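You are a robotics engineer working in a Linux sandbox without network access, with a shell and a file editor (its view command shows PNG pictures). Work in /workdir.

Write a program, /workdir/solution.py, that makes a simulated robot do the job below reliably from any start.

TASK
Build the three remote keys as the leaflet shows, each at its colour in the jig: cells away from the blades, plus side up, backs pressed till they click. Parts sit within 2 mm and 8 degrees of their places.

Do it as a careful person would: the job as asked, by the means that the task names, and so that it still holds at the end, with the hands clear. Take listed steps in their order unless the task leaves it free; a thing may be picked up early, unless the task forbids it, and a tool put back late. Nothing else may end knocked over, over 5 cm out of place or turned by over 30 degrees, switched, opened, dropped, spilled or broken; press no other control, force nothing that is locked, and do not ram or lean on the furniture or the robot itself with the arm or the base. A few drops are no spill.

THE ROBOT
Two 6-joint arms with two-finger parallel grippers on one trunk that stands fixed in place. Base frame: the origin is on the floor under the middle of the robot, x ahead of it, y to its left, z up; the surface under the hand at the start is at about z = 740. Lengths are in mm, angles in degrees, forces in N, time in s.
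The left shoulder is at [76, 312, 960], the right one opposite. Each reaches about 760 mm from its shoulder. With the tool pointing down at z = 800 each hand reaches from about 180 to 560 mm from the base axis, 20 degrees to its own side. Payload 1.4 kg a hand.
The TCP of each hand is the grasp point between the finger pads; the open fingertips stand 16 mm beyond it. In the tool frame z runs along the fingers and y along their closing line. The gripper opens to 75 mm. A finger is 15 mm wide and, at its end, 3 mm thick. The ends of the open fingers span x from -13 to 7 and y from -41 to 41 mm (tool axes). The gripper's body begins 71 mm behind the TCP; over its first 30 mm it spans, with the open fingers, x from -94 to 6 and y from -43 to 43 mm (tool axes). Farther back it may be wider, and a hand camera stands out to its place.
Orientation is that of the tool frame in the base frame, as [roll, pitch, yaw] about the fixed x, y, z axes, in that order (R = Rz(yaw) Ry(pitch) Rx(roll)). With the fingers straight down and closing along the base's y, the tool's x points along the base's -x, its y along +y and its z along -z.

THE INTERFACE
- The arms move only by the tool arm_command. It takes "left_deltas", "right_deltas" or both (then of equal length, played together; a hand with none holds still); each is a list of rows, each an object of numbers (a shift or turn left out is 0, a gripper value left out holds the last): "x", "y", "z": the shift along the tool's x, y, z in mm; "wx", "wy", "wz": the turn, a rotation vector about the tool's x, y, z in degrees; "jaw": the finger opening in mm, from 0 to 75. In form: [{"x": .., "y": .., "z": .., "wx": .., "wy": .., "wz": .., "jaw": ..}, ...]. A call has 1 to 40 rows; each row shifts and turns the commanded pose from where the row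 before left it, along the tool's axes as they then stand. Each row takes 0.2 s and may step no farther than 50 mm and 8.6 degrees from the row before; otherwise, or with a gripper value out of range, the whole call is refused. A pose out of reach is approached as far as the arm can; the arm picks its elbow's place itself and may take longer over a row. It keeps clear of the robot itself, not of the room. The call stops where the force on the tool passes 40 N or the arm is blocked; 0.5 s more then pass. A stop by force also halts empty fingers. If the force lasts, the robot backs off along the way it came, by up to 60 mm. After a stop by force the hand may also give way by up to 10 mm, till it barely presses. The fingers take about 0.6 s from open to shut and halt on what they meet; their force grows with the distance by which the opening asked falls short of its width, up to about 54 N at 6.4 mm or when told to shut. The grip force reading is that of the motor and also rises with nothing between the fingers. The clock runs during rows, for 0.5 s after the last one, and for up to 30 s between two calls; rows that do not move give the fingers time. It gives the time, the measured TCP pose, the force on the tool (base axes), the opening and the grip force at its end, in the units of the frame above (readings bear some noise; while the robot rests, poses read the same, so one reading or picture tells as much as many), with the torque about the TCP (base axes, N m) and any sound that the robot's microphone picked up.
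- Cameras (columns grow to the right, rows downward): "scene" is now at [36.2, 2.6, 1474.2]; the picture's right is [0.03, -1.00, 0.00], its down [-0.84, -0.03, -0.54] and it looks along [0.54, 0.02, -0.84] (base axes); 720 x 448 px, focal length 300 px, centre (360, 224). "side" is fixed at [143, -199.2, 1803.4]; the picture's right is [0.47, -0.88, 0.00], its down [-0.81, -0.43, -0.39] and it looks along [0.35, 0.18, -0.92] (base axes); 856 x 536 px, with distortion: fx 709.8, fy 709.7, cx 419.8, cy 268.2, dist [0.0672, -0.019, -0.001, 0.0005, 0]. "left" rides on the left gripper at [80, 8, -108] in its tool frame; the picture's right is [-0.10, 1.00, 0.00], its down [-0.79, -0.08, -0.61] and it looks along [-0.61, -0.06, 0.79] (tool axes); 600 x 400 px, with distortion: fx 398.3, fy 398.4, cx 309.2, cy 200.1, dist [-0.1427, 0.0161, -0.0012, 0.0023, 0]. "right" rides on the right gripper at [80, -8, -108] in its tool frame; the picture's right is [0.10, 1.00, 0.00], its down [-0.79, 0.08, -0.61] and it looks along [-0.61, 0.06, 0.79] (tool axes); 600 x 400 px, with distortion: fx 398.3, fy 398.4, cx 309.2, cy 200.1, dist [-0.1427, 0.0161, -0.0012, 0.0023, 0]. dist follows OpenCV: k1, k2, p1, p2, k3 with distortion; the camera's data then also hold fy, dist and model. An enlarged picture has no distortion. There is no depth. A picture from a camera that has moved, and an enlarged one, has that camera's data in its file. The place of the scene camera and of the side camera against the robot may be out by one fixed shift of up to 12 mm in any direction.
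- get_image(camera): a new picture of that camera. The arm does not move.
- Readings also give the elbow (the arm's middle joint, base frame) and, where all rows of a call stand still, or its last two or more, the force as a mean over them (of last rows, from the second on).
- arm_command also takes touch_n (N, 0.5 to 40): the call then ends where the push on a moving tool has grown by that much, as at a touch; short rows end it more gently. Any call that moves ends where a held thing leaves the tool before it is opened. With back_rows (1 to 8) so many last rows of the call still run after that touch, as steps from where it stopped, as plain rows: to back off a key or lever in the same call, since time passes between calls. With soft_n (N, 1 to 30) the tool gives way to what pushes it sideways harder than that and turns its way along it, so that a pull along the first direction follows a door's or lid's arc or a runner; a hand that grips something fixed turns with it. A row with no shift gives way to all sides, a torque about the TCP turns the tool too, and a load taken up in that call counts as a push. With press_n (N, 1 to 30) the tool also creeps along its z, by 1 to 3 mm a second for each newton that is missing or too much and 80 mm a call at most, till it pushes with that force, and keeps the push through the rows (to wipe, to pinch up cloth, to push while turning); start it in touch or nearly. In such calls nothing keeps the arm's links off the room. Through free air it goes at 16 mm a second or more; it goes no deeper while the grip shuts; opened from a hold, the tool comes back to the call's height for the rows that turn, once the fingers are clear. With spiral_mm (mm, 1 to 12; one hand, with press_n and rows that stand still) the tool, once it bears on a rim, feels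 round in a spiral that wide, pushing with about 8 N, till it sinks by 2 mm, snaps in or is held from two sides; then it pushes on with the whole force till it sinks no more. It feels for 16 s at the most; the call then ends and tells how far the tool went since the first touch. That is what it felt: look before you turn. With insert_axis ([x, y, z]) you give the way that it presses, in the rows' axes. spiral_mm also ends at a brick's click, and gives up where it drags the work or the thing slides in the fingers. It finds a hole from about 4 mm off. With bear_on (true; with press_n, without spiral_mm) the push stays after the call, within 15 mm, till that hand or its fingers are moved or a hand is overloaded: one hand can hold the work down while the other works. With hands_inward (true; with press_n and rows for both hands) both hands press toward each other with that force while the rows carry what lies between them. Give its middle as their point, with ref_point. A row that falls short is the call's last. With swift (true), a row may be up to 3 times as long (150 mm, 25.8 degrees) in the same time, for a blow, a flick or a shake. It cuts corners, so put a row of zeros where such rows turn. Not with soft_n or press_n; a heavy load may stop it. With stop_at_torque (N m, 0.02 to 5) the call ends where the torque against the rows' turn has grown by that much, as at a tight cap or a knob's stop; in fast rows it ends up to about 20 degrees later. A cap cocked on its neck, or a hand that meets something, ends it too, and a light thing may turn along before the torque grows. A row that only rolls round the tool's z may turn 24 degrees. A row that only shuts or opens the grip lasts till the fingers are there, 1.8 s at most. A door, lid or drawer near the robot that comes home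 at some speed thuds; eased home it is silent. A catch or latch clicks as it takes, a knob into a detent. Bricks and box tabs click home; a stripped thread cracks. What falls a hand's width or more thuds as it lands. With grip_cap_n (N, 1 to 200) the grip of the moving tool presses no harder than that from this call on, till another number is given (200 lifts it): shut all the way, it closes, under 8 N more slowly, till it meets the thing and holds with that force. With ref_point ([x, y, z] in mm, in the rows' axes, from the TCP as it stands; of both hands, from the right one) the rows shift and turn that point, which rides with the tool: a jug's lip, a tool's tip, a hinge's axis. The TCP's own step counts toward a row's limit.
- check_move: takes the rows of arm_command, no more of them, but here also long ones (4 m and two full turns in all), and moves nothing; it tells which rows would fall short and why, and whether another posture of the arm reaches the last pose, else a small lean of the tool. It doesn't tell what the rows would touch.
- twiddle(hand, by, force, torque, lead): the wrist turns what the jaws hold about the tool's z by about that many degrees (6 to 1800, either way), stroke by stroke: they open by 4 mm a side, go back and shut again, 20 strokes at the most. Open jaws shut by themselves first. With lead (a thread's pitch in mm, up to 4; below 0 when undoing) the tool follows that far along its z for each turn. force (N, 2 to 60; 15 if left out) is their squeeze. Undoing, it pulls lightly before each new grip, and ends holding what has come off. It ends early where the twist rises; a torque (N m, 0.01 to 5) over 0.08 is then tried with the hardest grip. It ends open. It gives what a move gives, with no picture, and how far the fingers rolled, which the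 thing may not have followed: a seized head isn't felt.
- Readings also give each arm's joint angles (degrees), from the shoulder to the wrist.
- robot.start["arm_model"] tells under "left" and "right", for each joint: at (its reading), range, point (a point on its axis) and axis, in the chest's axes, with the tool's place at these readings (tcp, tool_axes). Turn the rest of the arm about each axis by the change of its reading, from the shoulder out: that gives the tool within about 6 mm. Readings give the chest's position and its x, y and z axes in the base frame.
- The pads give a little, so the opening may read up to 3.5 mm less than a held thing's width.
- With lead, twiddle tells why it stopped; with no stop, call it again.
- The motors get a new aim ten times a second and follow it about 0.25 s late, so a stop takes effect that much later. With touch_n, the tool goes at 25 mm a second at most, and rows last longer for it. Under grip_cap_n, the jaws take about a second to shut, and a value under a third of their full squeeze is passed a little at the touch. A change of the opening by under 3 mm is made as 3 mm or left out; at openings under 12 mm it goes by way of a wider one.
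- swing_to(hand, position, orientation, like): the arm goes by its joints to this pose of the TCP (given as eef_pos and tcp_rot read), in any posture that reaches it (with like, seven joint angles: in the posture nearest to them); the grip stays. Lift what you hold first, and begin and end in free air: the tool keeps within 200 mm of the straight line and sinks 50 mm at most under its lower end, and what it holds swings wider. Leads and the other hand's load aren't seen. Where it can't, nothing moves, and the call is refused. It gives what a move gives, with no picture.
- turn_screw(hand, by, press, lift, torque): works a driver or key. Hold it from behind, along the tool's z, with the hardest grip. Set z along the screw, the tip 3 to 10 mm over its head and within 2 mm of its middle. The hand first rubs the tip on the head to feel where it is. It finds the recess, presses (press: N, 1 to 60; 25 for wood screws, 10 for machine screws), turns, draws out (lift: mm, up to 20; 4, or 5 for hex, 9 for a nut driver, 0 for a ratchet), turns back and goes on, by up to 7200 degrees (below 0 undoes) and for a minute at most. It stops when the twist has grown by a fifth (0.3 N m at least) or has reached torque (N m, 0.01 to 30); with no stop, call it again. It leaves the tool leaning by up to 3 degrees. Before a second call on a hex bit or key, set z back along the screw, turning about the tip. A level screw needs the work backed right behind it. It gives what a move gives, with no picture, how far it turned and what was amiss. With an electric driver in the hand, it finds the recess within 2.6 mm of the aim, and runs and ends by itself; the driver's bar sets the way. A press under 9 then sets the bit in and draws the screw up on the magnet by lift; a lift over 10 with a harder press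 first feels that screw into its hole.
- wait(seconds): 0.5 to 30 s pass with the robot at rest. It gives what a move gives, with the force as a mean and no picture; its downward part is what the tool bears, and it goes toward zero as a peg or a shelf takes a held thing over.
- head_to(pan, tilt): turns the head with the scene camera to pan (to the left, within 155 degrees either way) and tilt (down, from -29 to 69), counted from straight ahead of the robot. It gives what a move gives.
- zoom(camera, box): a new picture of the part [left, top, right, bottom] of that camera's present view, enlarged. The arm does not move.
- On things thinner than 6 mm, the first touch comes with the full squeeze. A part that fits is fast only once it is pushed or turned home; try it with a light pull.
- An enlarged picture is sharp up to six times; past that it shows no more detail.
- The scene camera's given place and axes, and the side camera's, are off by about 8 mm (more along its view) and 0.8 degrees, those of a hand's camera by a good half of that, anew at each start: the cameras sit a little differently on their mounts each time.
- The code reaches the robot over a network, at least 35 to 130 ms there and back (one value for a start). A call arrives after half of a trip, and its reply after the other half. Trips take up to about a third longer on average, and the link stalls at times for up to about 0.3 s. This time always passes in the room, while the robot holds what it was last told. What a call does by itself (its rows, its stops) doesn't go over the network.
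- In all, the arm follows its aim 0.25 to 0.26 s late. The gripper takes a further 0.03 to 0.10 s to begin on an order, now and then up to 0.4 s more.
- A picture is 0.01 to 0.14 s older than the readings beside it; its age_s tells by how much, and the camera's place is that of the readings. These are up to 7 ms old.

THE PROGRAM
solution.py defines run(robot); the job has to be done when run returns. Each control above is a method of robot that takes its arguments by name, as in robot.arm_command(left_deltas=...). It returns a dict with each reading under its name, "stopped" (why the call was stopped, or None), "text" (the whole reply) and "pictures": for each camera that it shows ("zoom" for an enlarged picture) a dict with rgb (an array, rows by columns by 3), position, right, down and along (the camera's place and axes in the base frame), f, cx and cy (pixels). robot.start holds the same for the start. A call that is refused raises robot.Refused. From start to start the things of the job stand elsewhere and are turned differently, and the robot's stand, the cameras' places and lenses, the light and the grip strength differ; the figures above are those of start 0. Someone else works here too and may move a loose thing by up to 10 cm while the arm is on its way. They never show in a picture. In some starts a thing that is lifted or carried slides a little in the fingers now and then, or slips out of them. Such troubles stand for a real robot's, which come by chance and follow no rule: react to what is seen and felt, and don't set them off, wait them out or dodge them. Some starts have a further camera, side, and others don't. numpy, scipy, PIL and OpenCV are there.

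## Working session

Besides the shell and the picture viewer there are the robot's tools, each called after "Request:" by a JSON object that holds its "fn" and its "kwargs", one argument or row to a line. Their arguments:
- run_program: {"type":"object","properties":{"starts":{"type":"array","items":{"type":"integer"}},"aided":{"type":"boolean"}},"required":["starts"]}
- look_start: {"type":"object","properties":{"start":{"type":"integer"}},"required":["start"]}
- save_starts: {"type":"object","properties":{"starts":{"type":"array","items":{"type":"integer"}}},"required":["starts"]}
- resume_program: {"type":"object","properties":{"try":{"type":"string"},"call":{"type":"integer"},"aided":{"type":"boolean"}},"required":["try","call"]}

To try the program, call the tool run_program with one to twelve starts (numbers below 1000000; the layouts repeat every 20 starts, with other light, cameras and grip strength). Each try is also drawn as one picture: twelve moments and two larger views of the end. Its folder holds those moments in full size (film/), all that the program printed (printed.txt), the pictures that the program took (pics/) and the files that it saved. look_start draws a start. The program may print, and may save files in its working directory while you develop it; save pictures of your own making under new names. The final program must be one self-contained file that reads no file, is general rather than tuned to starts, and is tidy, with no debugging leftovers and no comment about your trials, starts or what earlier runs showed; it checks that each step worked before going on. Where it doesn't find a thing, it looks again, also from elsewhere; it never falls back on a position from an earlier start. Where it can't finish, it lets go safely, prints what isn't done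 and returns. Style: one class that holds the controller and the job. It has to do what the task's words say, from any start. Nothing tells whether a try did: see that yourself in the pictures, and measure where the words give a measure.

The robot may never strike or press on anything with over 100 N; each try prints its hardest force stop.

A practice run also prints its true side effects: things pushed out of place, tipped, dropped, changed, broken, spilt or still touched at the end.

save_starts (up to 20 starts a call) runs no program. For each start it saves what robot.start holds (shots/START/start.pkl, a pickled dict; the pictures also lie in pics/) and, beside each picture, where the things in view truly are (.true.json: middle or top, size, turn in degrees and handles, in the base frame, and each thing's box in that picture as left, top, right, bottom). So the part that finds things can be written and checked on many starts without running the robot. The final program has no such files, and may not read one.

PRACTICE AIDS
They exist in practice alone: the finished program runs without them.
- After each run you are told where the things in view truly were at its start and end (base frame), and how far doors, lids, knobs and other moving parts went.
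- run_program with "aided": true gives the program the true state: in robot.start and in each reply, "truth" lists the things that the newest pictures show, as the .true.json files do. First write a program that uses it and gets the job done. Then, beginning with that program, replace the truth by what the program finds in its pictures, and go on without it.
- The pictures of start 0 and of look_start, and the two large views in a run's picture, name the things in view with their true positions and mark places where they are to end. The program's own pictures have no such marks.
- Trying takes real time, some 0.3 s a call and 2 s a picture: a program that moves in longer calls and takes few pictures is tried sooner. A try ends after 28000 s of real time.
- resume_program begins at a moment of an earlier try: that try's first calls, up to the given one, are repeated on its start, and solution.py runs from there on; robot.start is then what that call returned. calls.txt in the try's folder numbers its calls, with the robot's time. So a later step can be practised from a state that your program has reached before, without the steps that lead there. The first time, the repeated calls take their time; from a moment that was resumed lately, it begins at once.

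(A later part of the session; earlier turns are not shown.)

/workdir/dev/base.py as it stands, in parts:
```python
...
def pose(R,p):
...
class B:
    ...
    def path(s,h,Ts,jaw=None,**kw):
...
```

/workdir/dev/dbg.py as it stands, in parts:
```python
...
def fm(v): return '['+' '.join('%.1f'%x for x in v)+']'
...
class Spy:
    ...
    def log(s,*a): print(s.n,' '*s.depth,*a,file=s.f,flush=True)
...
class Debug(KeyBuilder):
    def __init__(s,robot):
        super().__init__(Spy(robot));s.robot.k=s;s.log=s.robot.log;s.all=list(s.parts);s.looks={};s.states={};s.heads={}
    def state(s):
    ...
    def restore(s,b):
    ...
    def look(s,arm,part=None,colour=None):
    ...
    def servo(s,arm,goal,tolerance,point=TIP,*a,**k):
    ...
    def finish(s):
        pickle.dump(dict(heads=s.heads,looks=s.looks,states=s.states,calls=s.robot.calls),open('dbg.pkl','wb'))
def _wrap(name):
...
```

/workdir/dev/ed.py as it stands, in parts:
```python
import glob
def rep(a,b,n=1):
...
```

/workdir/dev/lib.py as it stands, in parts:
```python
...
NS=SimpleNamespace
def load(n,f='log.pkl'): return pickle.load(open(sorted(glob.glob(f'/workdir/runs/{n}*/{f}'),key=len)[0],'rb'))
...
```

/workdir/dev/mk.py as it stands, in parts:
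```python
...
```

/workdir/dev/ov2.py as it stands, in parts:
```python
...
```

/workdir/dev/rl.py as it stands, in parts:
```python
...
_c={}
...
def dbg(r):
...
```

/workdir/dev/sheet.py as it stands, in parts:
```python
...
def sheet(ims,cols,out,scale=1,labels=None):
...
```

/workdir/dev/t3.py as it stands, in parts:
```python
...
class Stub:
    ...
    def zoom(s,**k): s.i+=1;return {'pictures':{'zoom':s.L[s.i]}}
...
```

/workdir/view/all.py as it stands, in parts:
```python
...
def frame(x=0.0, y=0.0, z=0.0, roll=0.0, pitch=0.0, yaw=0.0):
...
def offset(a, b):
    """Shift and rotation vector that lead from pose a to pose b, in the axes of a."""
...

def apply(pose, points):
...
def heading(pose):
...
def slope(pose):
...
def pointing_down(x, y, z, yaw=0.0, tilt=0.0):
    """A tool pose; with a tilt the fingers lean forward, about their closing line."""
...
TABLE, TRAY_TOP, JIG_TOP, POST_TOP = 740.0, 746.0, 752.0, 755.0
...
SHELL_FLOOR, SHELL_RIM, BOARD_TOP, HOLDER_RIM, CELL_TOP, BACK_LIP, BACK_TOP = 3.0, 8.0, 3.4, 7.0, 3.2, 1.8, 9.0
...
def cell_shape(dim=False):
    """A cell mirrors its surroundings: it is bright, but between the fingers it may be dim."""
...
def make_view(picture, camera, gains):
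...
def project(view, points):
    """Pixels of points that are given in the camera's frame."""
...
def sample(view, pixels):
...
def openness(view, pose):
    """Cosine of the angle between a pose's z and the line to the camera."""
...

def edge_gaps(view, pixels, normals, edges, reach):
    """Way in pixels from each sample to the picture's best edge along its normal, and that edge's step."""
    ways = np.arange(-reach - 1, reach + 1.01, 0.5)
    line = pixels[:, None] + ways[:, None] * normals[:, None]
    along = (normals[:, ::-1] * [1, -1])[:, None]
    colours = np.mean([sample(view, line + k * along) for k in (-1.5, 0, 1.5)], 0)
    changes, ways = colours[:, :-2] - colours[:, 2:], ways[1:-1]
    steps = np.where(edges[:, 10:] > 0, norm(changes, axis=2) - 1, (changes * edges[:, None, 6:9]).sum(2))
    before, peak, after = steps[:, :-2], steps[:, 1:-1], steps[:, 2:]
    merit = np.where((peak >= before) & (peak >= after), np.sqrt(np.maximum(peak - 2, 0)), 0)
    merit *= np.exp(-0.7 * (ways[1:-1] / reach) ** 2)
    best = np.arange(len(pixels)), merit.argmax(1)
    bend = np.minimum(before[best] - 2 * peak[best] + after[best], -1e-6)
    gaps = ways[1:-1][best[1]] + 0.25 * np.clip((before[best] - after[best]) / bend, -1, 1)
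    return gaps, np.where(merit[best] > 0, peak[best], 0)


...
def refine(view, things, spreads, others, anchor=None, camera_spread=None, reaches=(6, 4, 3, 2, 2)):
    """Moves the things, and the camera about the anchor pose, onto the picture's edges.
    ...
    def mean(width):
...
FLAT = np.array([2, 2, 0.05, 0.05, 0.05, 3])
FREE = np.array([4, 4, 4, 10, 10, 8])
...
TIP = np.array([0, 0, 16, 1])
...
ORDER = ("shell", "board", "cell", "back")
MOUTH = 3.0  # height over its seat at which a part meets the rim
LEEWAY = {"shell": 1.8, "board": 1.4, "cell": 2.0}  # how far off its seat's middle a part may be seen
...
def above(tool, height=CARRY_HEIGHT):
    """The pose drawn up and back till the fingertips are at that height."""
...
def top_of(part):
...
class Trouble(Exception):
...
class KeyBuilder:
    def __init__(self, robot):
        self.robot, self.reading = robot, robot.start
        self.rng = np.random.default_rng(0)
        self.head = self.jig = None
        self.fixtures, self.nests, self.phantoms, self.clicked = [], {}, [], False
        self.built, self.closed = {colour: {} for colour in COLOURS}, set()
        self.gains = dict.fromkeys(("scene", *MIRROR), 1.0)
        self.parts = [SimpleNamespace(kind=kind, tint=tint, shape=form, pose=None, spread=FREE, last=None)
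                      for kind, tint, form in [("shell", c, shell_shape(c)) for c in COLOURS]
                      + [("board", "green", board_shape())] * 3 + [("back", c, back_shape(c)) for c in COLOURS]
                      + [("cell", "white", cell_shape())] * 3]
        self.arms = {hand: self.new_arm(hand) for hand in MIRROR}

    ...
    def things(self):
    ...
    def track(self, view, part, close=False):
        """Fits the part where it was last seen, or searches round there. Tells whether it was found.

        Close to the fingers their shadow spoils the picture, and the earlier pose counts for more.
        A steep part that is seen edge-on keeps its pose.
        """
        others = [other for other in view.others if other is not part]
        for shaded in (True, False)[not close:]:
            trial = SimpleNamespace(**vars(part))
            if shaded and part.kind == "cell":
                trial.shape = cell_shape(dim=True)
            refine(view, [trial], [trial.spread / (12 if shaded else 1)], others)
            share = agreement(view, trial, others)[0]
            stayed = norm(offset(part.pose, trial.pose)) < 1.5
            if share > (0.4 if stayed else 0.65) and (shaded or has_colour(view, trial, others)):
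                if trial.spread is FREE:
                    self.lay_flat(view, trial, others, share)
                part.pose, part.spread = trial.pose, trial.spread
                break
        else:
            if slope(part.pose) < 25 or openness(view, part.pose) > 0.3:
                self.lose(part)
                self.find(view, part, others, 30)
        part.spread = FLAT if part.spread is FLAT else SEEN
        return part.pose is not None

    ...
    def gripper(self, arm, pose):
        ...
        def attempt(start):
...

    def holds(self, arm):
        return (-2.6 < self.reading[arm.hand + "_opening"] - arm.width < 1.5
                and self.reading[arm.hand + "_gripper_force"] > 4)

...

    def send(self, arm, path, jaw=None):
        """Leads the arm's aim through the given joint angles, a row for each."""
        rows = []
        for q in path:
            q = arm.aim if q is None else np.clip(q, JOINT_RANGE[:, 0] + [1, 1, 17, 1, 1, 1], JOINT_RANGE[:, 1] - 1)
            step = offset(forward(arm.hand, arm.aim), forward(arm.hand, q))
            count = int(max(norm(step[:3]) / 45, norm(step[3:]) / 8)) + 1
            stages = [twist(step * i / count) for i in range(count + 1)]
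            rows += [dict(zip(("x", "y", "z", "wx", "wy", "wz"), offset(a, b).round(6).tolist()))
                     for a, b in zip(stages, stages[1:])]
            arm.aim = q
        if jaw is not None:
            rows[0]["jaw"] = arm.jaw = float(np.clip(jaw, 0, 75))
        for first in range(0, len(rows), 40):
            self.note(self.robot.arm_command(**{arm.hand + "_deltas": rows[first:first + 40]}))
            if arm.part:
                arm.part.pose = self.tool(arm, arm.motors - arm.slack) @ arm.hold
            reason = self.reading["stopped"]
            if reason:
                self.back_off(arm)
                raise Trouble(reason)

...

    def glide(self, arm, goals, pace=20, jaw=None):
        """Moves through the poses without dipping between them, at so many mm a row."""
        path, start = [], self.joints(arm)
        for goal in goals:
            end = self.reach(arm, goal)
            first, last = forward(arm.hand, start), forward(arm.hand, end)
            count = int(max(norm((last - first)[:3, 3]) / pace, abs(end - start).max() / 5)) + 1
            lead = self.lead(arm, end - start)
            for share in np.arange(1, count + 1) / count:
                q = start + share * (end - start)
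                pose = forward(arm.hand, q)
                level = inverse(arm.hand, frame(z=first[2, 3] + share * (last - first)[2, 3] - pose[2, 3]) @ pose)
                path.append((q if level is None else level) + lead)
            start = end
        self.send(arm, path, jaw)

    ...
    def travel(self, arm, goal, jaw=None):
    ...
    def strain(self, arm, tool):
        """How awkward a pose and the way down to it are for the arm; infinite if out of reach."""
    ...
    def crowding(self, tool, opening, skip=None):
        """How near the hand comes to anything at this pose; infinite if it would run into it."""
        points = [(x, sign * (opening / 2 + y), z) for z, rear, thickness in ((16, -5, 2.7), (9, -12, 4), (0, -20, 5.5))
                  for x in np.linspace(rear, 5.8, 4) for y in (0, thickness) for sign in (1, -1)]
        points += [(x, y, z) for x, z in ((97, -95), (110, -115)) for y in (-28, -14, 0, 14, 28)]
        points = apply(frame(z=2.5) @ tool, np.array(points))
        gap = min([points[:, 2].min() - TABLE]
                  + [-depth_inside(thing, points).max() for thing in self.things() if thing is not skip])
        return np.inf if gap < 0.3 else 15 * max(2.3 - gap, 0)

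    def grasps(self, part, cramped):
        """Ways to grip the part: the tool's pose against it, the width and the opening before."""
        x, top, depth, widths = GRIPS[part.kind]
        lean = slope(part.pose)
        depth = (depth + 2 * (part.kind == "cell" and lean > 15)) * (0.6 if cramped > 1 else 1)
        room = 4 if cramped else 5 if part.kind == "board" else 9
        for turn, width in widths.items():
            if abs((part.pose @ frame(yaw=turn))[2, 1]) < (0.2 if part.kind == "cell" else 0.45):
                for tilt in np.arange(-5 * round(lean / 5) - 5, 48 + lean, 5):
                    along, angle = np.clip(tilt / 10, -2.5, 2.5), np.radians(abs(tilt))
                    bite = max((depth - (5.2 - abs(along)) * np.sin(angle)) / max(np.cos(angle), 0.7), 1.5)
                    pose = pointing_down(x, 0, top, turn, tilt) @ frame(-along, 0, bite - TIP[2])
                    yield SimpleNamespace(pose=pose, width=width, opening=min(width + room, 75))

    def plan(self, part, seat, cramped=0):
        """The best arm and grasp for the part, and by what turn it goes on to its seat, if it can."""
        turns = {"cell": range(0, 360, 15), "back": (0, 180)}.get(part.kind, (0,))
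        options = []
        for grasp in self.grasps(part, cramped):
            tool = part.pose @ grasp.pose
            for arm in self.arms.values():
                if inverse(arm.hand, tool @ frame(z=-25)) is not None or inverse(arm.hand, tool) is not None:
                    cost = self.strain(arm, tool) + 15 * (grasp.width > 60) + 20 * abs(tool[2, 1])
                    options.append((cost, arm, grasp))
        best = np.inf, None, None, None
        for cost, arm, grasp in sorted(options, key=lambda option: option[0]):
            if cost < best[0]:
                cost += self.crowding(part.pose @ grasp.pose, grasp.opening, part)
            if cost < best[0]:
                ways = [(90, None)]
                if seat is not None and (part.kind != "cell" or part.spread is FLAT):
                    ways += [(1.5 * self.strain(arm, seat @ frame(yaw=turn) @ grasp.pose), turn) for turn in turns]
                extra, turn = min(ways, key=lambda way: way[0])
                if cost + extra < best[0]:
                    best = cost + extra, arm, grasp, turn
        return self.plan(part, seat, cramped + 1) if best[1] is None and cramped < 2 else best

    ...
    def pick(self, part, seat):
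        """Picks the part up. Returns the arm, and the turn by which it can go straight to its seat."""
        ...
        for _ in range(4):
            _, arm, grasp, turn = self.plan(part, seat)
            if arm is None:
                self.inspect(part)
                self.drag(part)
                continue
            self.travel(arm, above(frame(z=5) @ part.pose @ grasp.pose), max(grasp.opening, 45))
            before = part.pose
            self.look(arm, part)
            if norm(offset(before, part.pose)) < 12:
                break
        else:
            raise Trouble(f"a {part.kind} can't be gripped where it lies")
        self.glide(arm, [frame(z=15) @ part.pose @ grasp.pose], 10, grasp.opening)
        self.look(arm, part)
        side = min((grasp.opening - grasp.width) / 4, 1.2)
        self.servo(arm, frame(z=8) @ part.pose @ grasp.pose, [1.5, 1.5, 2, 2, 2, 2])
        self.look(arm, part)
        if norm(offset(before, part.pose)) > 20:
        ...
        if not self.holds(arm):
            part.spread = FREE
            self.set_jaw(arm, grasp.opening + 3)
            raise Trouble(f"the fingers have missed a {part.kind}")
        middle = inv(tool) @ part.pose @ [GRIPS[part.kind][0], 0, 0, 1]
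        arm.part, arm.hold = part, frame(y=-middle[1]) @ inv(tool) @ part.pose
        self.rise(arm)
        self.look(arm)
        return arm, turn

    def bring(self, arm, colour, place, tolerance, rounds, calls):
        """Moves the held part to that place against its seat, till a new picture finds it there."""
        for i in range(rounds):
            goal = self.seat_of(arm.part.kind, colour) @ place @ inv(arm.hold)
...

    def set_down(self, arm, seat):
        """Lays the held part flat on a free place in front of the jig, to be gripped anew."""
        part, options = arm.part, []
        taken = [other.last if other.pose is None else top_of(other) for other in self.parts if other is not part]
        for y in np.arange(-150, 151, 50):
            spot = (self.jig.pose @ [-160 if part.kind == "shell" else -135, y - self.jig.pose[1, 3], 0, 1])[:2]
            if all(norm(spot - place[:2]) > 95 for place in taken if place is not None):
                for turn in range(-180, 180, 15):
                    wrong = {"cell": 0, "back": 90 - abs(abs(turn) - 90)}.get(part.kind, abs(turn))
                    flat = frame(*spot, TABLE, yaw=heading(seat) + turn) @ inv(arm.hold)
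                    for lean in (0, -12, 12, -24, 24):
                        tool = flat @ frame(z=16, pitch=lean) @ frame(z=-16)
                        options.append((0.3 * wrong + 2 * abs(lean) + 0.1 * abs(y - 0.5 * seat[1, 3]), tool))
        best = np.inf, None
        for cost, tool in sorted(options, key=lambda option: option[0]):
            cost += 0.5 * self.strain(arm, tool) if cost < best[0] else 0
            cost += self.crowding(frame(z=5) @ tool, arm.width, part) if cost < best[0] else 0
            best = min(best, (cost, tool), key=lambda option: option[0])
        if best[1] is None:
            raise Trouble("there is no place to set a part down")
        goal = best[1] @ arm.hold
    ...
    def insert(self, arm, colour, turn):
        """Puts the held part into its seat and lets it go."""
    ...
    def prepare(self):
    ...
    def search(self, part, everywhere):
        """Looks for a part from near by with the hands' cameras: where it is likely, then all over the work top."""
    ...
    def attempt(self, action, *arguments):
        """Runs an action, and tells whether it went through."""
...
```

```bash
cd /workdir/dev; export OMP_NUM_THREADS=1; python3 ov2.py 4 z 032_start42 "[590,592,607,610,623,636,693,700]"; python3 - <<'E'
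from rl import *
D=dbg('032_start42')
for n in (590,623): print([t for t in D['looks'][n]['truth'] if 'cell' in t['name']])
import json,glob
print(sorted({round(t.get('tilt',-1)) for f in glob.glob('/workdir/shots/*/*/*scene*.true.json')+glob.glob('/workdir/shots/*/*scene*.true.json') for t in (lambda j:j if isinstance(j,list) else j.get('things',[]))(json.load(open(f))) if 'cell' in t['name']}))
E
```

```text
[{'name': 'coin cell', 'centre': [465.0, 57.0, 760.0], 'size': [20.0, 20.0, 3.0], 'yaw': -153.0, 'tilt': 0, 'foot_top_z': [758.0, 761.0]}, {'name': 'coin cell', 'centre': [466.0, -19.0, 760.0], 'size': [20.0, 20.0, 3.0], 'yaw': -143.0, 'tilt': 0, 'foot_top_z': [758.0, 761.0]}, {'name': 'coin cell', 'centre': [434.0, 22.0, 754.0], 'size': [20.0, 20.0, 3.0], 'yaw': 129.0, 'tilt': 180, 'foot_top_z': [752.0, 755.0]}]
[{'name': 'coin cell', 'centre': [465.0, 57.0, 760.0], 'size': [20.0, 20.0, 3.0], 'yaw': -153.0, 'tilt': 0, 'foot_top_z': [758.0, 761.0]}, {'name': 'coin cell', 'centre': [466.0, -19.0, 760.0], 'size': [20.0, 20.0, 3.0], 'yaw': -143.0, 'tilt': 0, 'foot_top_z': [758.0, 761.0]}, {'name': 'coin cell', 'centre': [434.0, 22.0, 754.0], 'size': [20.0, 20.0, 3.0], 'yaw': 129.0, 'tilt': 180, 'foot_top_z': [752.0, 755.0]}]
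[0, 28, 29, 30, 33, 38, 39, 43, 50, 52, 56]
```

View /workdir/view/a.png

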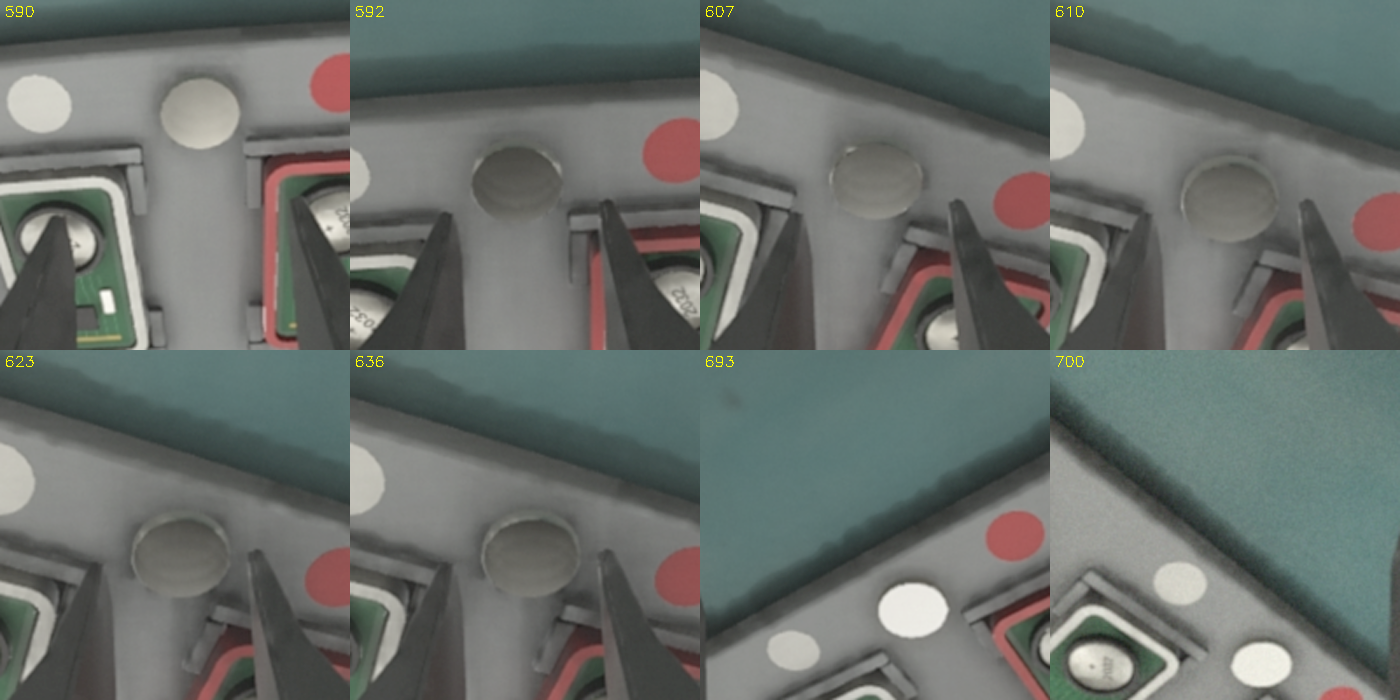

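```bash
cd /workdir/dev; export OMP_NUM_THREADS=1; cat > pr.py <<'E'
# collects top-down crops of flat loose cells from the looks of runs
from rl import *
import os
out=[]
for r in [os.path.basename(x) for a in sys.argv[1:] for x in sorted(glob.glob(f'/workdir/runs/{a}*'))]:
    try: D=pickle.load(open(f'/workdir/runs/{r}/dbg.pkl','rb'))
    except Exception: continue
    _c.clear() if '_c' in globals() else None
    for n,L in D['looks'].items():
        if L['parts'] and L['parts'][0]>=9 and L.get('truth'):
            try:
                d=pickle.loads(L['state']);pic={**L['cam'],'rgb':cv2.imread(f'/workdir/runs/{r}/r{n:04d}.png')[:,:,::-1]}
                k=KeyBuilder(NS(start=d['reading']));Debug.restore(k,L['state']);arm=k.arms[L['hand']];p=k.all[L['parts'][0]]
            except Exception as e: continue
            if slope(p.pose)>10: continue
            v=make_view(pic,L['tool']@arm.mount,k.gains[arm.hand]);v.others=k.things()+[k.gripper(arm,L['tool'])]
            p.shape=cell_shape(dim=True);refine(v,[p],[FLAT],v.others)
            T=[t for t in L['truth'] if 'cell' in t['name']]
            if not T: continue
            t=min(T,key=lambda t:norm(t['centre']-p.pose[:3,3]))
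            u=project(v,apply(inv(v.camera)@p.pose,np.array([[0,0,3.2]])))[0];o=(u-60).astype(int).clip(0,None)
            v.image=v.image[o[1]:o[1]+120,o[0]:o[0]+120].copy();v.centre=v.centre-o;v.others=v.others[-1:]
            out.append((r,n,t['tilt'],v,p.pose))
pickle.dump(out,open('/workdir/view/cells.pkl','wb'));print(len(out))
E
time python3 pr.py 028 029 031 032
cat > pr2.py <<'E'
from rl import *
C=pickle.load(open('/workdir/view/cells.pkl','rb'))
def ink(view,pose):
    x,y=np.meshgrid(*[np.arange(-10,10,0.25)]*2)
    face=sample(view,project(view,apply(inv(view.camera)@pose,np.stack([x,y,0*x+CELL_TOP],-1)))).mean(2)
    face=cv2.GaussianBlur(face,(0,0),1)
    disc=np.hypot(x,y)
    plain=cv2.morphologyEx(np.where(disc<8,face,0).astype(np.float32),cv2.MORPH_CLOSE,cv2.getStructuringElement(cv2.MORPH_ELLIPSE,(21,21)))
    return np.percentile(((plain-face)/(plain+20))[disc<7],90),face
R=[(ink(v,T),r,n,t,openness(v,T),norm(v.camera[:3,3]-T[:3,3])) for r,n,t,v,T in C]
R.sort(key=lambda x:x[0][0])
print('minus',[round(float(x[0][0]),3) for x in R if x[3]>90])
P=[x for x in R if x[3]<90];print('plus',np.percentile([x[0][0] for x in P],[0,1,5,10,25,50,90]).round(3)*100)
S=P[:21]+P[30::40][:7]+[x for x in R if x[3]>90][-7:]
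sheet([cv2.resize(np.dstack([x[0][1].clip(0,255).astype(np.uint8)]*3),(180,180)) for x in S],7,'/workdir/view/a.png',1,['%.3f o%.2f %s:%d'%(x[0][0],x[4],x[1][9:],x[2]) for x in S])
E
python3 pr2.py
```

```text
288
minus [0.003, 0.003, 0.003, 0.004, 0.008, 0.01, 0.011, 0.011, 0.013, 0.015, 0.015, 0.017, 0.022, 0.024, 0.031, 0.042]
plus [ 0.8  1.2  3.4  5.1  7.   9.2 13.2]
real	0m25.063s
user	0m24.600s
sys	0m0.412s
```

View /workdir/view/a.png

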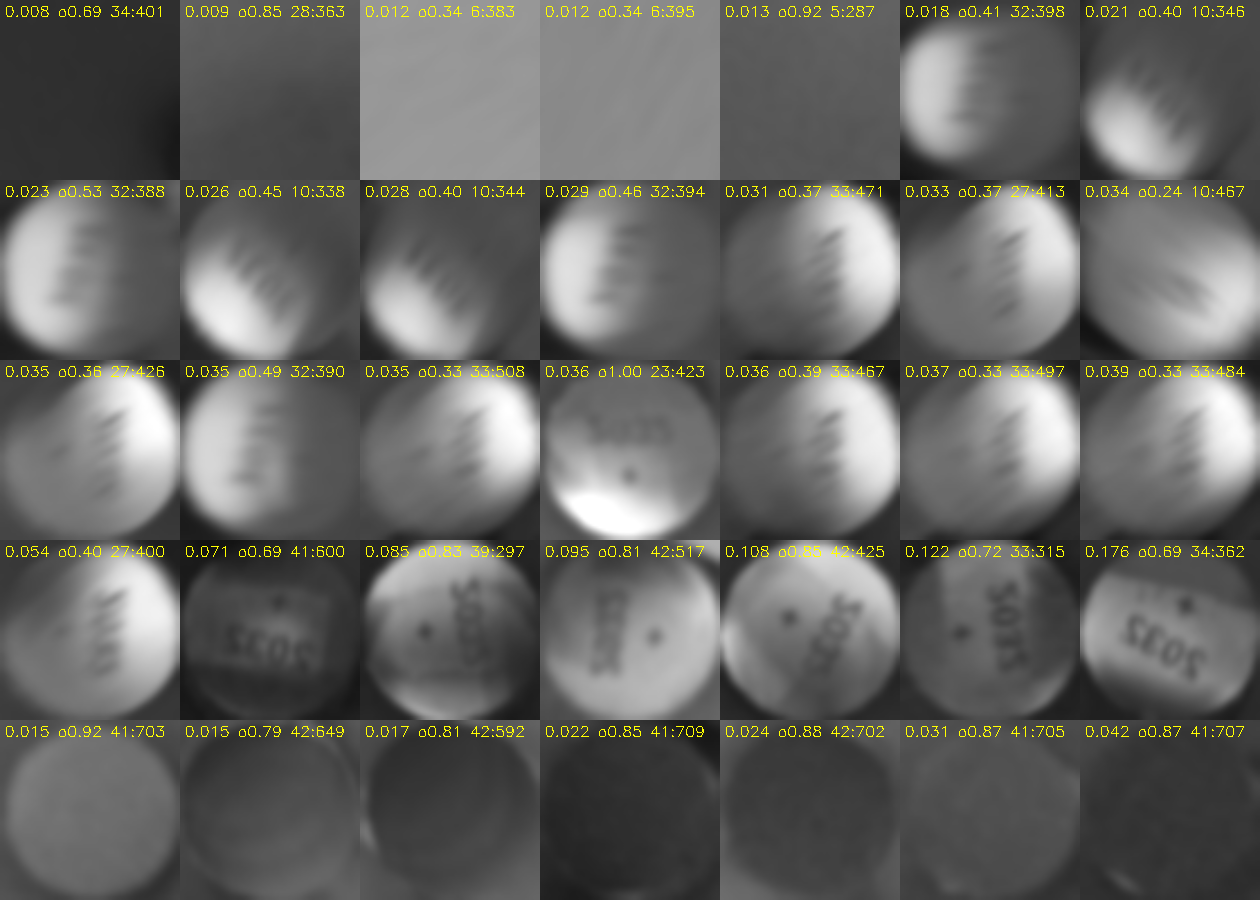

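```bash
cd /workdir/dev; export OMP_NUM_THREADS=1; cp -r ../src ../view/src_bak1; cat > /tmp/e.py <<'E'
import sys;sys.path.insert(0,'/workdir/dev')
from ed import *
rep("shape=form, pose=None, spread=FREE, last=None)","shape=form, pose=None, spread=FREE, last=None, flipped=False)")
rep('''def edge_gaps(view''','''def ink(view, cell):
    """How strongly thin dark strokes stand out on the cell's face."""
    x, y = np.meshgrid(*[np.arange(-10, 10, 0.1)] * 2)
    face = sample(view, project(view, apply(inv(view.camera) @ cell.pose, np.stack([x, y, 0 * x + CELL_TOP], -1))))
    face = np.where(np.hypot(x, y) < 8, cv2.GaussianBlur(face.mean(2), (0, 0), 2), 0)
    plain = cv2.morphologyEx(face, cv2.MORPH_CLOSE, cv2.getStructuringElement(cv2.MORPH_ELLIPSE, (21, 21)))
    return np.percentile(((plain - face) / (plain + 20))[np.hypot(x, y) < 7], 95)


def edge_gaps(view''')
rep('''    def send(self, arm, path, jaw=None):
        """Leads the arm's aim through the given joint angles, a row for each."""''','''    def send(self, arm, path, jaw=None, jaw_row=0):
        """Leads the arm's aim through the given joint angles, a row for each."""''')
rep('rows[0]["jaw"] = arm.jaw','rows[jaw_row]["jaw"] = arm.jaw')
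rep("def glide(self, arm, goals, pace=20, jaw=None):","def glide(self, arm, goals, pace=20, jaw=None, jaw_row=0):")
rep("self.send(arm, path, jaw)","self.send(arm, path, jaw, jaw_row)")
rep('''    def holds(self, arm):''','''    def plus_up(self, arm, view, cell):
        """Whether an enlarged picture shows the print of the plus side on the cell."""
        middle, half = project(view, apply(inv(view.camera), top_of(cell)))[0], view.size / 9
        middle = np.clip(middle, half, view.size - half)
        picture = self.robot.zoom(camera=arm.hand, box=np.r_[middle - half, middle + half].tolist())["pictures"]["zoom"]
        close = make_view(picture, view.camera, self.gains[arm.hand])
        self.log("INK %.3f o%.2f" % (ink(close, cell), openness(close, cell.pose)), [t["tilt"] for t in sorted(self.robot.truth or [], key=lambda t: norm(t["centre"] - cell.pose[:3, 3]) if "cell" in t["name"] else 1e9)[:1]]); self.zooms[self.robot.n] = picture, view.camera, self.gains[arm.hand], cell.pose  #D
        return ink(close, cell) > 0.05

    def holds(self, arm):''')
rep('''        points += [(x, y, z) for x, z in ((97, -95), (110, -115)) for y in (-28, -14, 0, 14, 28)]
''','''        points += [(x, y, z) for x, z in ((97, -95), (110, -115)) for y in range(-28, 29, 14)]
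        points += [(-94, y, -71) for y in range(-45, 46, 15)]
''')
rep('''        for turn, width in widths.items():
            if abs((part.pose @ frame(yaw=turn))[2, 1]) < (0.2 if part.kind == "cell" else 0.45):
                for tilt in np.arange(-5 * round(lean / 5) - 5, 48 + lean, 5):''','''        tilts = [*np.arange(-5 * round(lean / 5) - 5, 48 + lean, 5)] + [TURNING_TILTS[0]] * part.flipped
        for turn, width in widths.items():
            if abs((part.pose @ frame(yaw=turn))[2, 1]) < (0.2 if part.kind == "cell" else 0.45):
                for tilt in tilts:''')
rep("yield SimpleNamespace(pose=pose, width=width, opening","yield SimpleNamespace(pose=pose, tilt=tilt, width=width, opening")
rep('''                ways = [(90, None)]
                if seat is not None and (part.kind != "cell" or part.spread is FLAT):''','''                ways = [(0 if part.flipped and grasp.tilt == TURNING_TILTS[0] else 90, None)]
                if seat is not None and not part.flipped and (part.kind != "cell" or part.spread is FLAT):''')
rep('''MOUTH = 3.0 ''','''TURNING_TILTS = (-34, 46)  # of the hand, as it takes and leaves a cell that it turns over
MOUTH = 3.0 ''')
rep('''            self.look(arm, part)
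            if norm(offset(before, part.pose)) < 12:
                break''','''            view = self.look(arm, part)
            if part.kind == "cell" and part.spread is FLAT and self.plus_up(arm, view, part) == part.flipped:
                part.flipped = not part.flipped
            elif norm(offset(before, part.pose)) < 12:
                break''')
rep('''        part, options = arm.part, []
        taken = [other.last if other.pose is None else top_of(other) for other in self.parts if other is not part]
        for y in np.arange(-150, 151, 50):
            spot = (self.jig.pose @ [-160 if part.kind == "shell" else -135, y - self.jig.pose[1, 3], 0, 1])[:2]
            if all(norm(spot - place[:2]) > 95 for place in taken if place is not None):
                for turn in range(-180, 180, 15):
                    wrong = {"cell": 0, "back": 90 - abs(abs(turn) - 90)}.get(part.kind, abs(turn))
                    flat = frame(*spot, TABLE, yaw=heading(seat) + turn) @ inv(arm.hold)
                    for lean in (0, -12, 12, -24, 24):
                        tool = flat @ frame(z=16, pitch=lean) @ frame(z=-16)
                        options.append((0.3 * wrong + 2 * abs(lean) + 0.1 * abs(y - 0.5 * seat[1, 3]), tool))
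''','''        part, options = arm.part, []
        for x, y in self.free_places(part):
            for turn in range(-180, 180, 15):
                wrong = {"cell": 0, "back": 90 - abs(abs(turn) - 90)}.get(part.kind, abs(turn))
                flat = frame(x, y, TABLE, yaw=heading(seat) + turn) @ inv(arm.hold)
                for lean in (0, -12, 12, -24, 24):
                    tool = flat @ frame(z=16, pitch=lean) @ frame(z=-16)
                    options.append((0.3 * wrong + 2 * abs(lean) + 0.1 * abs(y - 0.5 * seat[1, 3]), tool))
''')
rep('''    def set_down(self, arm, seat):''','''    def free_places(self, part):
        """Places on the table in front of the jig where no other part lies."""
        taken = [other.last if other.pose is None else top_of(other) for other in self.parts if other is not part]
        places = [(self.jig.pose @ [-160 if part.kind == "shell" else -135, y - self.jig.pose[1, 3], 0, 1])[:2]
                  for y in range(-150, 151, 50)]
        return [place for place in places if all(norm(place - spot[:2]) > 95 for spot in taken if spot is not None)]

    def turn_over(self, arm):
        """Stands the held cell on edge just over the table and lets it go on the move, so that it tips over."""
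        cell, best = arm.part, (np.inf, None)
        for place in self.free_places(cell):
            for yaw in (-90, -60, 60, 90):
                ends = [frame(*place, TABLE + 15, yaw=yaw) @ pointing_down(way, 0, 0, 0, TURNING_TILTS[1])
                        @ frame(z=-TIP[2]) for way in (45, -50)]
                cost = sum(self.strain(arm, end) + self.crowding(end, 30, cell) for end in ends) + 0.1 * abs(place[1])
                best = min(best, (cost, place, ends), key=lambda option: option[0])
        if best[1] is None:
            raise Trouble("there is no place to turn a cell over")
        _, place, (start, end) = best
        self.travel(arm, above(start))
        self.look(arm)
        self.servo(arm, start, [6, 6, 2, 3, 3, 5], calls=6)
        arm.part, cell.pose, cell.last, cell.flipped = None, None, np.r_[place, TABLE + CELL_TOP], False
        self.glide(arm, [end], 25, 32, 2)
        if not self.search(cell, False):
            raise Trouble("a cell was lost in turning it over")

    def set_down(self, arm, seat):''')
rep('''                return arm, turn
            self.set_down(arm, seat)''','''                return arm, turn
            if part.flipped and arm.hold[0, 2] > 0.4:
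                self.turn_over(arm)
            else:
                self.set_down(arm, seat)''')
rep('''        for shaded in (True, False)[not close:]:
            trial = SimpleNamespace(**vars(part))
            if shaded and part.kind == "cell":''','''        for shaded in (True, False)[not close:]:
            trial = SimpleNamespace(**vars(part))
            if part.flipped or (shaded and part.kind == "cell"):''')
E
python3 /tmp/e.py; sed -i 's/s.looks={};s.states={}/s.zooms={};s.looks={};s.states={}/; s/dict(heads=s.heads,/dict(zooms=s.zooms,heads=s.heads,/' dbg.py
cat > m4.py <<'E'
# turns a cell over again and again
def main(k):
    k.prepare()
    real=k.plus_up
    def plus_up(arm,view,cell): real(arm,view,cell);return False
    k.plus_up=plus_up
    cell=min([p for p in k.parts if p.kind=='cell' and p.pose is not None],key=lambda p:slope(p.pose))
    def once():
        if cell.pose is None: k.search(cell,True)
        arm,_=k.pick(cell,None)
        k.log('HOLD',fm(arm.hold[:3,2]*10))
        if arm.hold[0,2]>.4:k.turn_over(arm)
        else:k.set_down(arm,k.jig.pose)
    for i in range(7):
        if not k.attempt(once):k.attempt(k.recover)
E
python3 - <<'E'
import sys;sys.path.insert(0,'/workdir/dev')
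from lib import *
print(inv(pointing_down(0,0,0,0,-34))[:3,2])
E
python3 mk.py m4
```

```text
[ 0.56  0.   -0.83]
```

Request:
{"fn": "run_program", "kwargs": {
  "starts": [41,42,45],
  "aided": true
}}

```text
start 41: the program ran to its end; ended at 386 s after 410 calls; force stops 0; side effects: none; picture: runs/033_start41/film.png
truly, at the start (base frame, mm): key shell middle [489.0, 237.0, 759.0], turned -87.0 degrees; circuit board middle [478.0, -195.0, 759.0], turned -90.0 degrees; coin cell middle [572.0, 281.0, 748.0], turned -83.0 degrees; key shell middle [493.0, 167.0, 759.0], turned -90.0 degrees; circuit board middle [478.0, -259.0, 759.0], turned -90.0 degrees; coin cell middle [575.0, 240.0, 748.0], turned -93.0 degrees; key shell middle [489.0, 297.0, 759.0], turned -89.0 degrees; circuit board middle [481.0, -319.0, 759.0], turned -92.0 degrees; coin cell middle [591.0, 178.0, 753.0], turned -85.0 degrees; key back middle [568.0, -407.0, 744.0], turned -6.0 degrees; key back middle [568.0, -195.0, 754.0], turned -90.0 degrees; key back middle [668.0, -314.0, 744.0], turned -23.0 degrees
truly, at the end (base frame, mm): key shell middle [485.0, 263.0, 750.0], turned -89.0 degrees; circuit board middle [478.0, -195.0, 759.0], turned -90.0 degrees; coin cell middle [363.0, 6.0, 742.0], turned 139.0 degrees; key shell middle [479.0, 193.0, 755.0], turned -106.0 degrees; circuit board middle [478.0, -259.0, 759.0], turned -90.0 degrees; coin cell middle [575.0, 240.0, 748.0], turned -93.0 degrees; key shell middle [489.0, 297.0, 759.0], turned -89.0 degrees; circuit board middle [481.0, -319.0, 759.0], turned -92.0 degrees; coin cell middle [591.0, 178.0, 753.0], turned -85.0 degrees; key back middle [568.0, -407.0, 744.0], turned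 -6.0 degrees; key back middle [568.0, -195.0, 754.0], turned -90.0 degrees; key back middle [668.0, -314.0, 744.0], turned -23.0 degrees
once: the fingers have missed a cell
once: the fingers have missed a cell
once: a cell is not where it was
once: the fingers have missed a cell

start 42: the program ran to its end; ended at 1063 s after 541 calls; force stops 0; side effects: none; picture: runs/033_start42/film.png
truly, at the start (base frame, mm): key shell middle [479.0, 232.0, 759.0], turned -88.0 degrees; circuit board middle [461.0, -199.0, 759.0], turned -90.0 degrees; coin cell middle [575.0, 270.0, 748.0], turned -92.0 degrees; key shell middle [480.0, 160.0, 759.0], turned -86.0 degrees; circuit board middle [460.0, -263.0, 759.0], turned -90.0 degrees; coin cell middle [573.0, 227.0, 757.0], turned -90.0 degrees; key shell middle [478.0, 298.0, 759.0], turned -91.0 degrees; circuit board middle [471.0, -321.0, 759.0], turned -86.0 degrees; coin cell middle [570.0, 172.0, 754.0], turned -91.0 degrees; key back middle [575.0, -387.0, 747.0], turned -165.0 degrees; key back middle [551.0, -199.0, 754.0], turned -90.0 degrees; key back middle [550.0, -263.0, 754.0], turned -90.0 degrees
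truly, at the end (base frame, mm): 
once: a cell can't be gripped where it lies
once: the fingers have missed a cell
once: the fingers have missed a cell
once: a cell is not where it was
once: the fingers have missed a cell
once: the fingers have missed a cell

start 45: the program ran to its end; ended at 773 s after 557 calls; force stops 0; side effects: none; picture: runs/033_start45/film.png
truly, at the start (base frame, mm): key shell middle [489.0, 202.0, 759.0], turned -93.0 degrees; circuit board middle [455.0, -222.0, 759.0], turned -93.0 degrees; coin cell middle [585.0, 252.0, 754.0], turned -104.0 degrees; key shell middle [484.0, 132.0, 759.0], turned -97.0 degrees; circuit board middle [449.0, -281.0, 759.0], turned -93.0 degrees; coin cell middle [578.0, 183.0, 748.0], turned -98.0 degrees; key shell middle [490.0, 259.0, 759.0], turned -94.0 degrees; circuit board middle [458.0, -346.0, 759.0], turned -95.0 degrees; coin cell middle [573.0, 131.0, 754.0], turned -83.0 degrees; key back middle [539.0, -354.0, 754.0], turned -93.0 degrees; key back middle [583.0, -137.0, 751.0], turned 64.0 degrees; key back middle [542.0, -290.0, 754.0], turned -93.0 degrees
truly, at the end (base frame, mm): key shell middle [489.0, 202.0, 759.0], turned -93.0 degrees; circuit board middle [455.0, -222.0, 759.0], turned -93.0 degrees; coin cell middle [585.0, 252.0, 754.0], turned -104.0 degrees; key shell middle [477.0, 103.0, 749.0], turned -98.0 degrees; circuit board middle [449.0, -281.0, 759.0], turned -93.0 degrees; coin cell middle [243.0, 3.0, 742.0], turned -15.0 degrees; key shell middle [490.0, 259.0, 759.0], turned -94.0 degrees; circuit board middle [458.0, -346.0, 759.0], turned -95.0 degrees; coin cell middle [361.0, -9.0, 742.0], turned -42.0 degrees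; key back middle [539.0, -354.0, 754.0], turned -93.0 degrees; key back middle [583.0, -137.0, 751.0], turned 64.0 degrees; key back middle [542.0, -290.0, 754.0], turned -93.0 degrees; leaflet middle [793.0, 9.0, 873.0], turned -97.0 degrees
once: stopped in row 4 (left hand): the arm was blocked (arm near the robot's body); the commanded pose is now the measured one
```

```bash
cd /workdir/dev; for s in 41 42 45; do echo == $s; ./lg 033_start$s 0 999 'INK\|HOLD\|TURN\|SET_DOWN\|DRAG\|TROUBLE pick\|plan\|STOP\|SOUND' | uniq -w 12 | cut -c1-90 | head -48; done
```

```text
== 41
17 plan 104 left turn None tool [555.6 287.0 762.2 0 0 -108.7] w 20 0.4s
20 INK 0.117 o0.91 [0]
20 plan 43 left turn None tool [553.8 281.5 762.4 0 34.0 -108.7] w 20 0.4s
23 INK 0.209 o0.99 [0]
73 TROUBLE pick the fingers have missed a cell
84 plan 43 left turn None tool [553.9 281.6 762.4 0 34.0 -108.7] w 20 0.4s
87 INK 0.206 o0.99 [0]
132 TROUBLE pick the fingers have missed a cell
143 plan 43 left turn None tool [551.3 283.3 762.4 0 34.0 -108.7] w 20 0.4s
146 INK 0.204 o0.99 [0]
146 plan 43 left turn None tool [547.7 285.3 762.4 0 34.0 -106.5] w 20 0.4s
149 INK 0.202 o0.99 [0]
197 HOLD [5.7 2.3 -7.9]
197 TURN_OVER left
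209 plan 90 left turn None tool [347.0 9.2 756.2 0 0 -47.9] w 20 0.8s
213 INK 0.007 o0.91 []
213 plan 40 left turn None tool [343.7 4.5 756.4 0 34.0 -127.9] w 20 0.8s
216 INK 0.007 o0.99 []
262 HOLD [5.7 -0.1 -8.2]
262 TURN_OVER left
271 plan 90 left turn None tool [351.6 17.0 756.2 0 0.0 -44.1] w 20 0.8s
274 TROUBLE pick a cell is not where it was
284 plan 90 left turn None tool [347.4 90.8 756.2 0 0 -42.2] w 20 0.8s
287 INK 0.144 o0.92 [0]
287 plan 39 left turn None tool [345.1 85.4 756.4 0 34.0 -112.2] w 20 1.2s
290 INK 0.140 o0.99 [0]
339 HOLD [5.6 0.8 -8.3]
339 TURN_OVER left
348 plan 90 right turn None tool [353.5 5.3 756.2 0 0 40.1] w 20 0.8s
351 INK 0.007 o0.91 []
351 plan 40 right turn None tool [358.1 1.3 756.4 0 34.0 -39.9] w 20 1.6s
354 INK 0.012 o0.99 []
399 TROUBLE pick the fingers have missed a cell
== 42
17 plan 114 left turn None tool [584.6 255.6 763.0 0 -20.0 -44.1] w 20 0.4s
20 INK 0.339 o0.72 [0]
20 plan 44 left turn None tool [585.1 259.1 762.4 0 34.0 105.9] w 20 0.3s
23 INK 0.221 o1.00 [0]
69 HOLD [5.6 0 -8.3]
69 TURN_OVER left
80 DRAG cell10
118 DRAG cell10
161 DRAG cell10
197 plan 90 right turn None tool [245.4 7.7 756.2 0 0 65.9] w 20 0.8s
201 INK 0.017 o0.92 []
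201 TROUBLE pick a cell can't be gripped where it lies
211 plan 39 left turn None tool [250.8 9.4 756.4 0 34.0 15.9] w 20 0.8s
214 INK 0.004 o0.99 []
278 TROUBLE pick the fingers have missed a cell
289 plan 39 right turn None tool [240.2 11.5 756.4 0 34.0 135.9] w 20 0.8s
355 TROUBLE pick the fingers have missed a cell
366 plan 35 right turn None tool [239.6 12.0 758.8 1.3 29.3 136.6] w 20 0.9s
370 TROUBLE pick a cell is not where it was
384 plan 114 left turn None tool [247.0 6.1 754.8 -0.2 -1.6 -8.8] w 20 1.0s
451 TROUBLE pick the fingers have missed a cell
463 plan 127 right turn None tool [249.1 7.8 754.1 -0.1 4.2 31.2] w 20 0.9s
466 INK 0.013 o0.93 []
530 TROUBLE pick the fingers have missed a cell
== 45
17 plan 116 left turn None tool [569.5 189.4 763.0 0 -20.0 36.1] w 20 0.5s
20 INK 0.353 o0.76 [0]
20 plan 44 left turn None tool [568.6 186.2 762.4 0 34.0 -123.9] w 20 0.3s
23 INK 0.235 o0.99 [0]
70 HOLD [3.4 -0.1 -9.4]
70 SET_DOWN left 
80 plan 40 right turn None tool [337.4 12.0 756.4 0 34.0 132.6] w 20 0.8s
84 INK 0.208 o0.99 [0]
132 HOLD [5.2 0.6 -8.5]
132 TURN_OVER right
142 DRAG cell9
176 DRAG cell9
215 DRAG cell9
251 STOPPED stopped in row 4 (left hand): the arm was blocked (arm near the robot's body);
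254 TROUBLE pick stopped in row 4 (left hand): the arm was blocked (arm near the robot's b
264 plan 111 left turn None tool [556.1 136.5 763.0 0 -20.0 -5.3] w 20 0.3s
267 INK 0.359 o0.76 [0]
267 plan 48 left turn None tool [555.5 131.4 762.4 0 34.0 -125.4] w 20 0.3s
270 INK 0.236 o0.99 [0]
316 HOLD [5.6 0.1 -8.3]
316 TURN_OVER left
324 plan 90 left turn None tool [348.8 1.3 756.2 0 0.0 -44.6] w 20 0.7s
327 INK 0.003 o0.92 [180]
327 plan 40 right turn None tool [344.9 5.2 756.4 0 34.0 135.4] w 20 0.7s
331 INK 0.005 o0.99 [180]
377 HOLD [5.1 -0.1 -8.6]
377 TURN_OVER right
386 plan 90 left turn None tool [349.6 4.3 756.2 0 0 -47.2] w 20 0.7s
389 INK 0.160 o0.92 [0]
389 plan 40 right turn None tool [345.6 8.7 756.4 0 34.0 132.8] w 20 0.7s
393 INK 0.162 o0.99 [0]
440 HOLD [5.7 0 -8.2]
440 TURN_OVER right
452 DRAG cell9
490 plan 90 left turn None tool [321.8 -6.5 756.2 0 0 -50.4] w 20 0.8s
493 INK 0.007 o0.92 [180]
493 plan 40 right turn None tool [318.2 -2.2 756.4 0 34.0 129.6] w 20 0.8s
497 INK 0.004 o0.99 [180]
546 HOLD [5.2 -1.2 -8.5]
546 TURN_OVER right
```

```bash
cd /workdir/dev; ./lg 033_start45 80 145 | cut -c1-150; ./lg 033_start41 354 400 | cut -c1-150; python3 ov2.py 3 f 033_start45 "B(84,132)[-3:]+B(133,142)[:3]" 033_start42 "B(70,81)[:3]"
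```

```text
80 look l cam 0.91/150/1 jump 1.7 0.5 cell 0.98 [341.4 7.7 740.0 0 0 -107.4]F
80 PICK cell9 
80 plan 40 right turn None tool [337.4 12.0 756.4 0 34.0 132.6] w 20 0.8s
83 look r cam 0.93/97/2 jump 10.2 1.6 cell 0.92 [341.1 7.7 740.0 0 0 -107.4]F
84 INK 0.208 o0.99 [0]
86 look r cam 0.90/94/1 jump 0.8 0.5 cell 0.85 [341.0 7.8 740.0 0 0 -107.4]F
89 servo 3 left [0.3 0.1 -1.0 0.1 0.3 0.0] F [-1.7 0.6 0.9]
90 look r cam 0.92/89/1 jump 0.8 0.2 cell 0.91 [341.0 7.8 740.0 0 0 -107.4]F
102 servo 12 left [1.6 -0.3 2.1 -0.2 -0.5 0.4] F [0.2 5.1 2.3]
103 look r cam 0.95/83/1 jump 0.5 0.2 cell 0.97 [341.0 7.8 740.0 0 0 -107.4]F
115 servo 12 left [0.9 0.2 2.5 -0.1 -0.4 0.4] F [-1.5 -1.1 3.9]
116 look r cam 0.95/83/1 jump 0.1 0.1 cell 0.97 [340.9 7.7 740.0 0 0 -107.4]F
128 servo 12 left [1.1 0.2 2.2 0.1 -0.3 0.2] F [-2.1 -0.1 2.7]
129 look r cam 0.95/84/1 jump 0.2 0 cell 0.98 [340.9 7.7 740.0 0 0 -107.4]F
130 jaw 16.5 18.5 12.5
132 look r cam 0.94/60/1 jump 0.8 0.2 held 0.98 [5.6 -0.1 -19.1 -28.0 15.9 110.7] at [329.6 20.4 787.9 3.4 1.8 -111.6]
132 HOLD [5.2 0.6 -8.5]
132 TURN_OVER right
134 look r cam 0.49/405/3 jump 4.5 0.6 held 0.84 [5.6 -0.1 -19.1 -28.0 15.9 110.7] at [356.1 24.9 797.7 -76.3 26.0 152.8]
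135 servo 1 left [0.1 -1.2 -0.1 0.1 -0.3 0.3] F [-1.0 -2.6 2.2]
136 SEARCH cell9 False
140 look l cam 0.98/104/1 jump 0.9 0.3
140 PICK cell9 
142 look l cam 0.92/136/1 jump 0.9 0.3 cell 1.00 [349.1 5.3 734.1 -0.7 -1.7 -162.1]
142 DRAG cell9
145 look l cam 0.86/107/1 jump 1.7 0.3
354 INK 0.012 o0.99 []
356 look r cam 0.93/104/1 jump 0.6 0.3 cell 0.90 [353.1 4.7 740.0 0 0 -169.9]F
357 servo 1 left [-1.3 -1.4 0.1 -0.6 0.4 0.1] F [0.8 0.4 -0.7]
358 look r cam 0.94/95/1 jump 0.3 0.2 cell 0.97 [353.0 4.7 740.0 0 0 -169.9]F
370 servo 12 left [-0.9 0.3 6.6 0.1 0.5 0.1] F [-0.3 -1.9 12.1]
371 look r cam 0.95/93/1 jump 0.9 0.1 cell 0.94 [353.0 4.8 740.0 0 0 -169.9]F
383 servo 12 left [-0.5 -0.8 6.7 -0.2 0.3 0.1] F [-0.5 -3.7 10.7]
384 look r cam 0.95/94/1 jump 0.4 0.2 cell 0.97 [353.1 4.8 740.0 0 0 -169.9]F
396 servo 12 left [-1.4 -0.7 6.9 -0.4 0.6 0.1] F [-6.6 -6.5 11.2]
397 look r cam 0.95/93/1 jump 0.6 0.1 cell 0.97 [353.0 4.8 740.0 0 0 -169.9]F
398 jaw 16.5 16.8 2.8
399 jaw 32.0 31.3 0.1
399 TROUBLE pick the fingers have missed a cell
399 RECOVER
399 SURVEY
```

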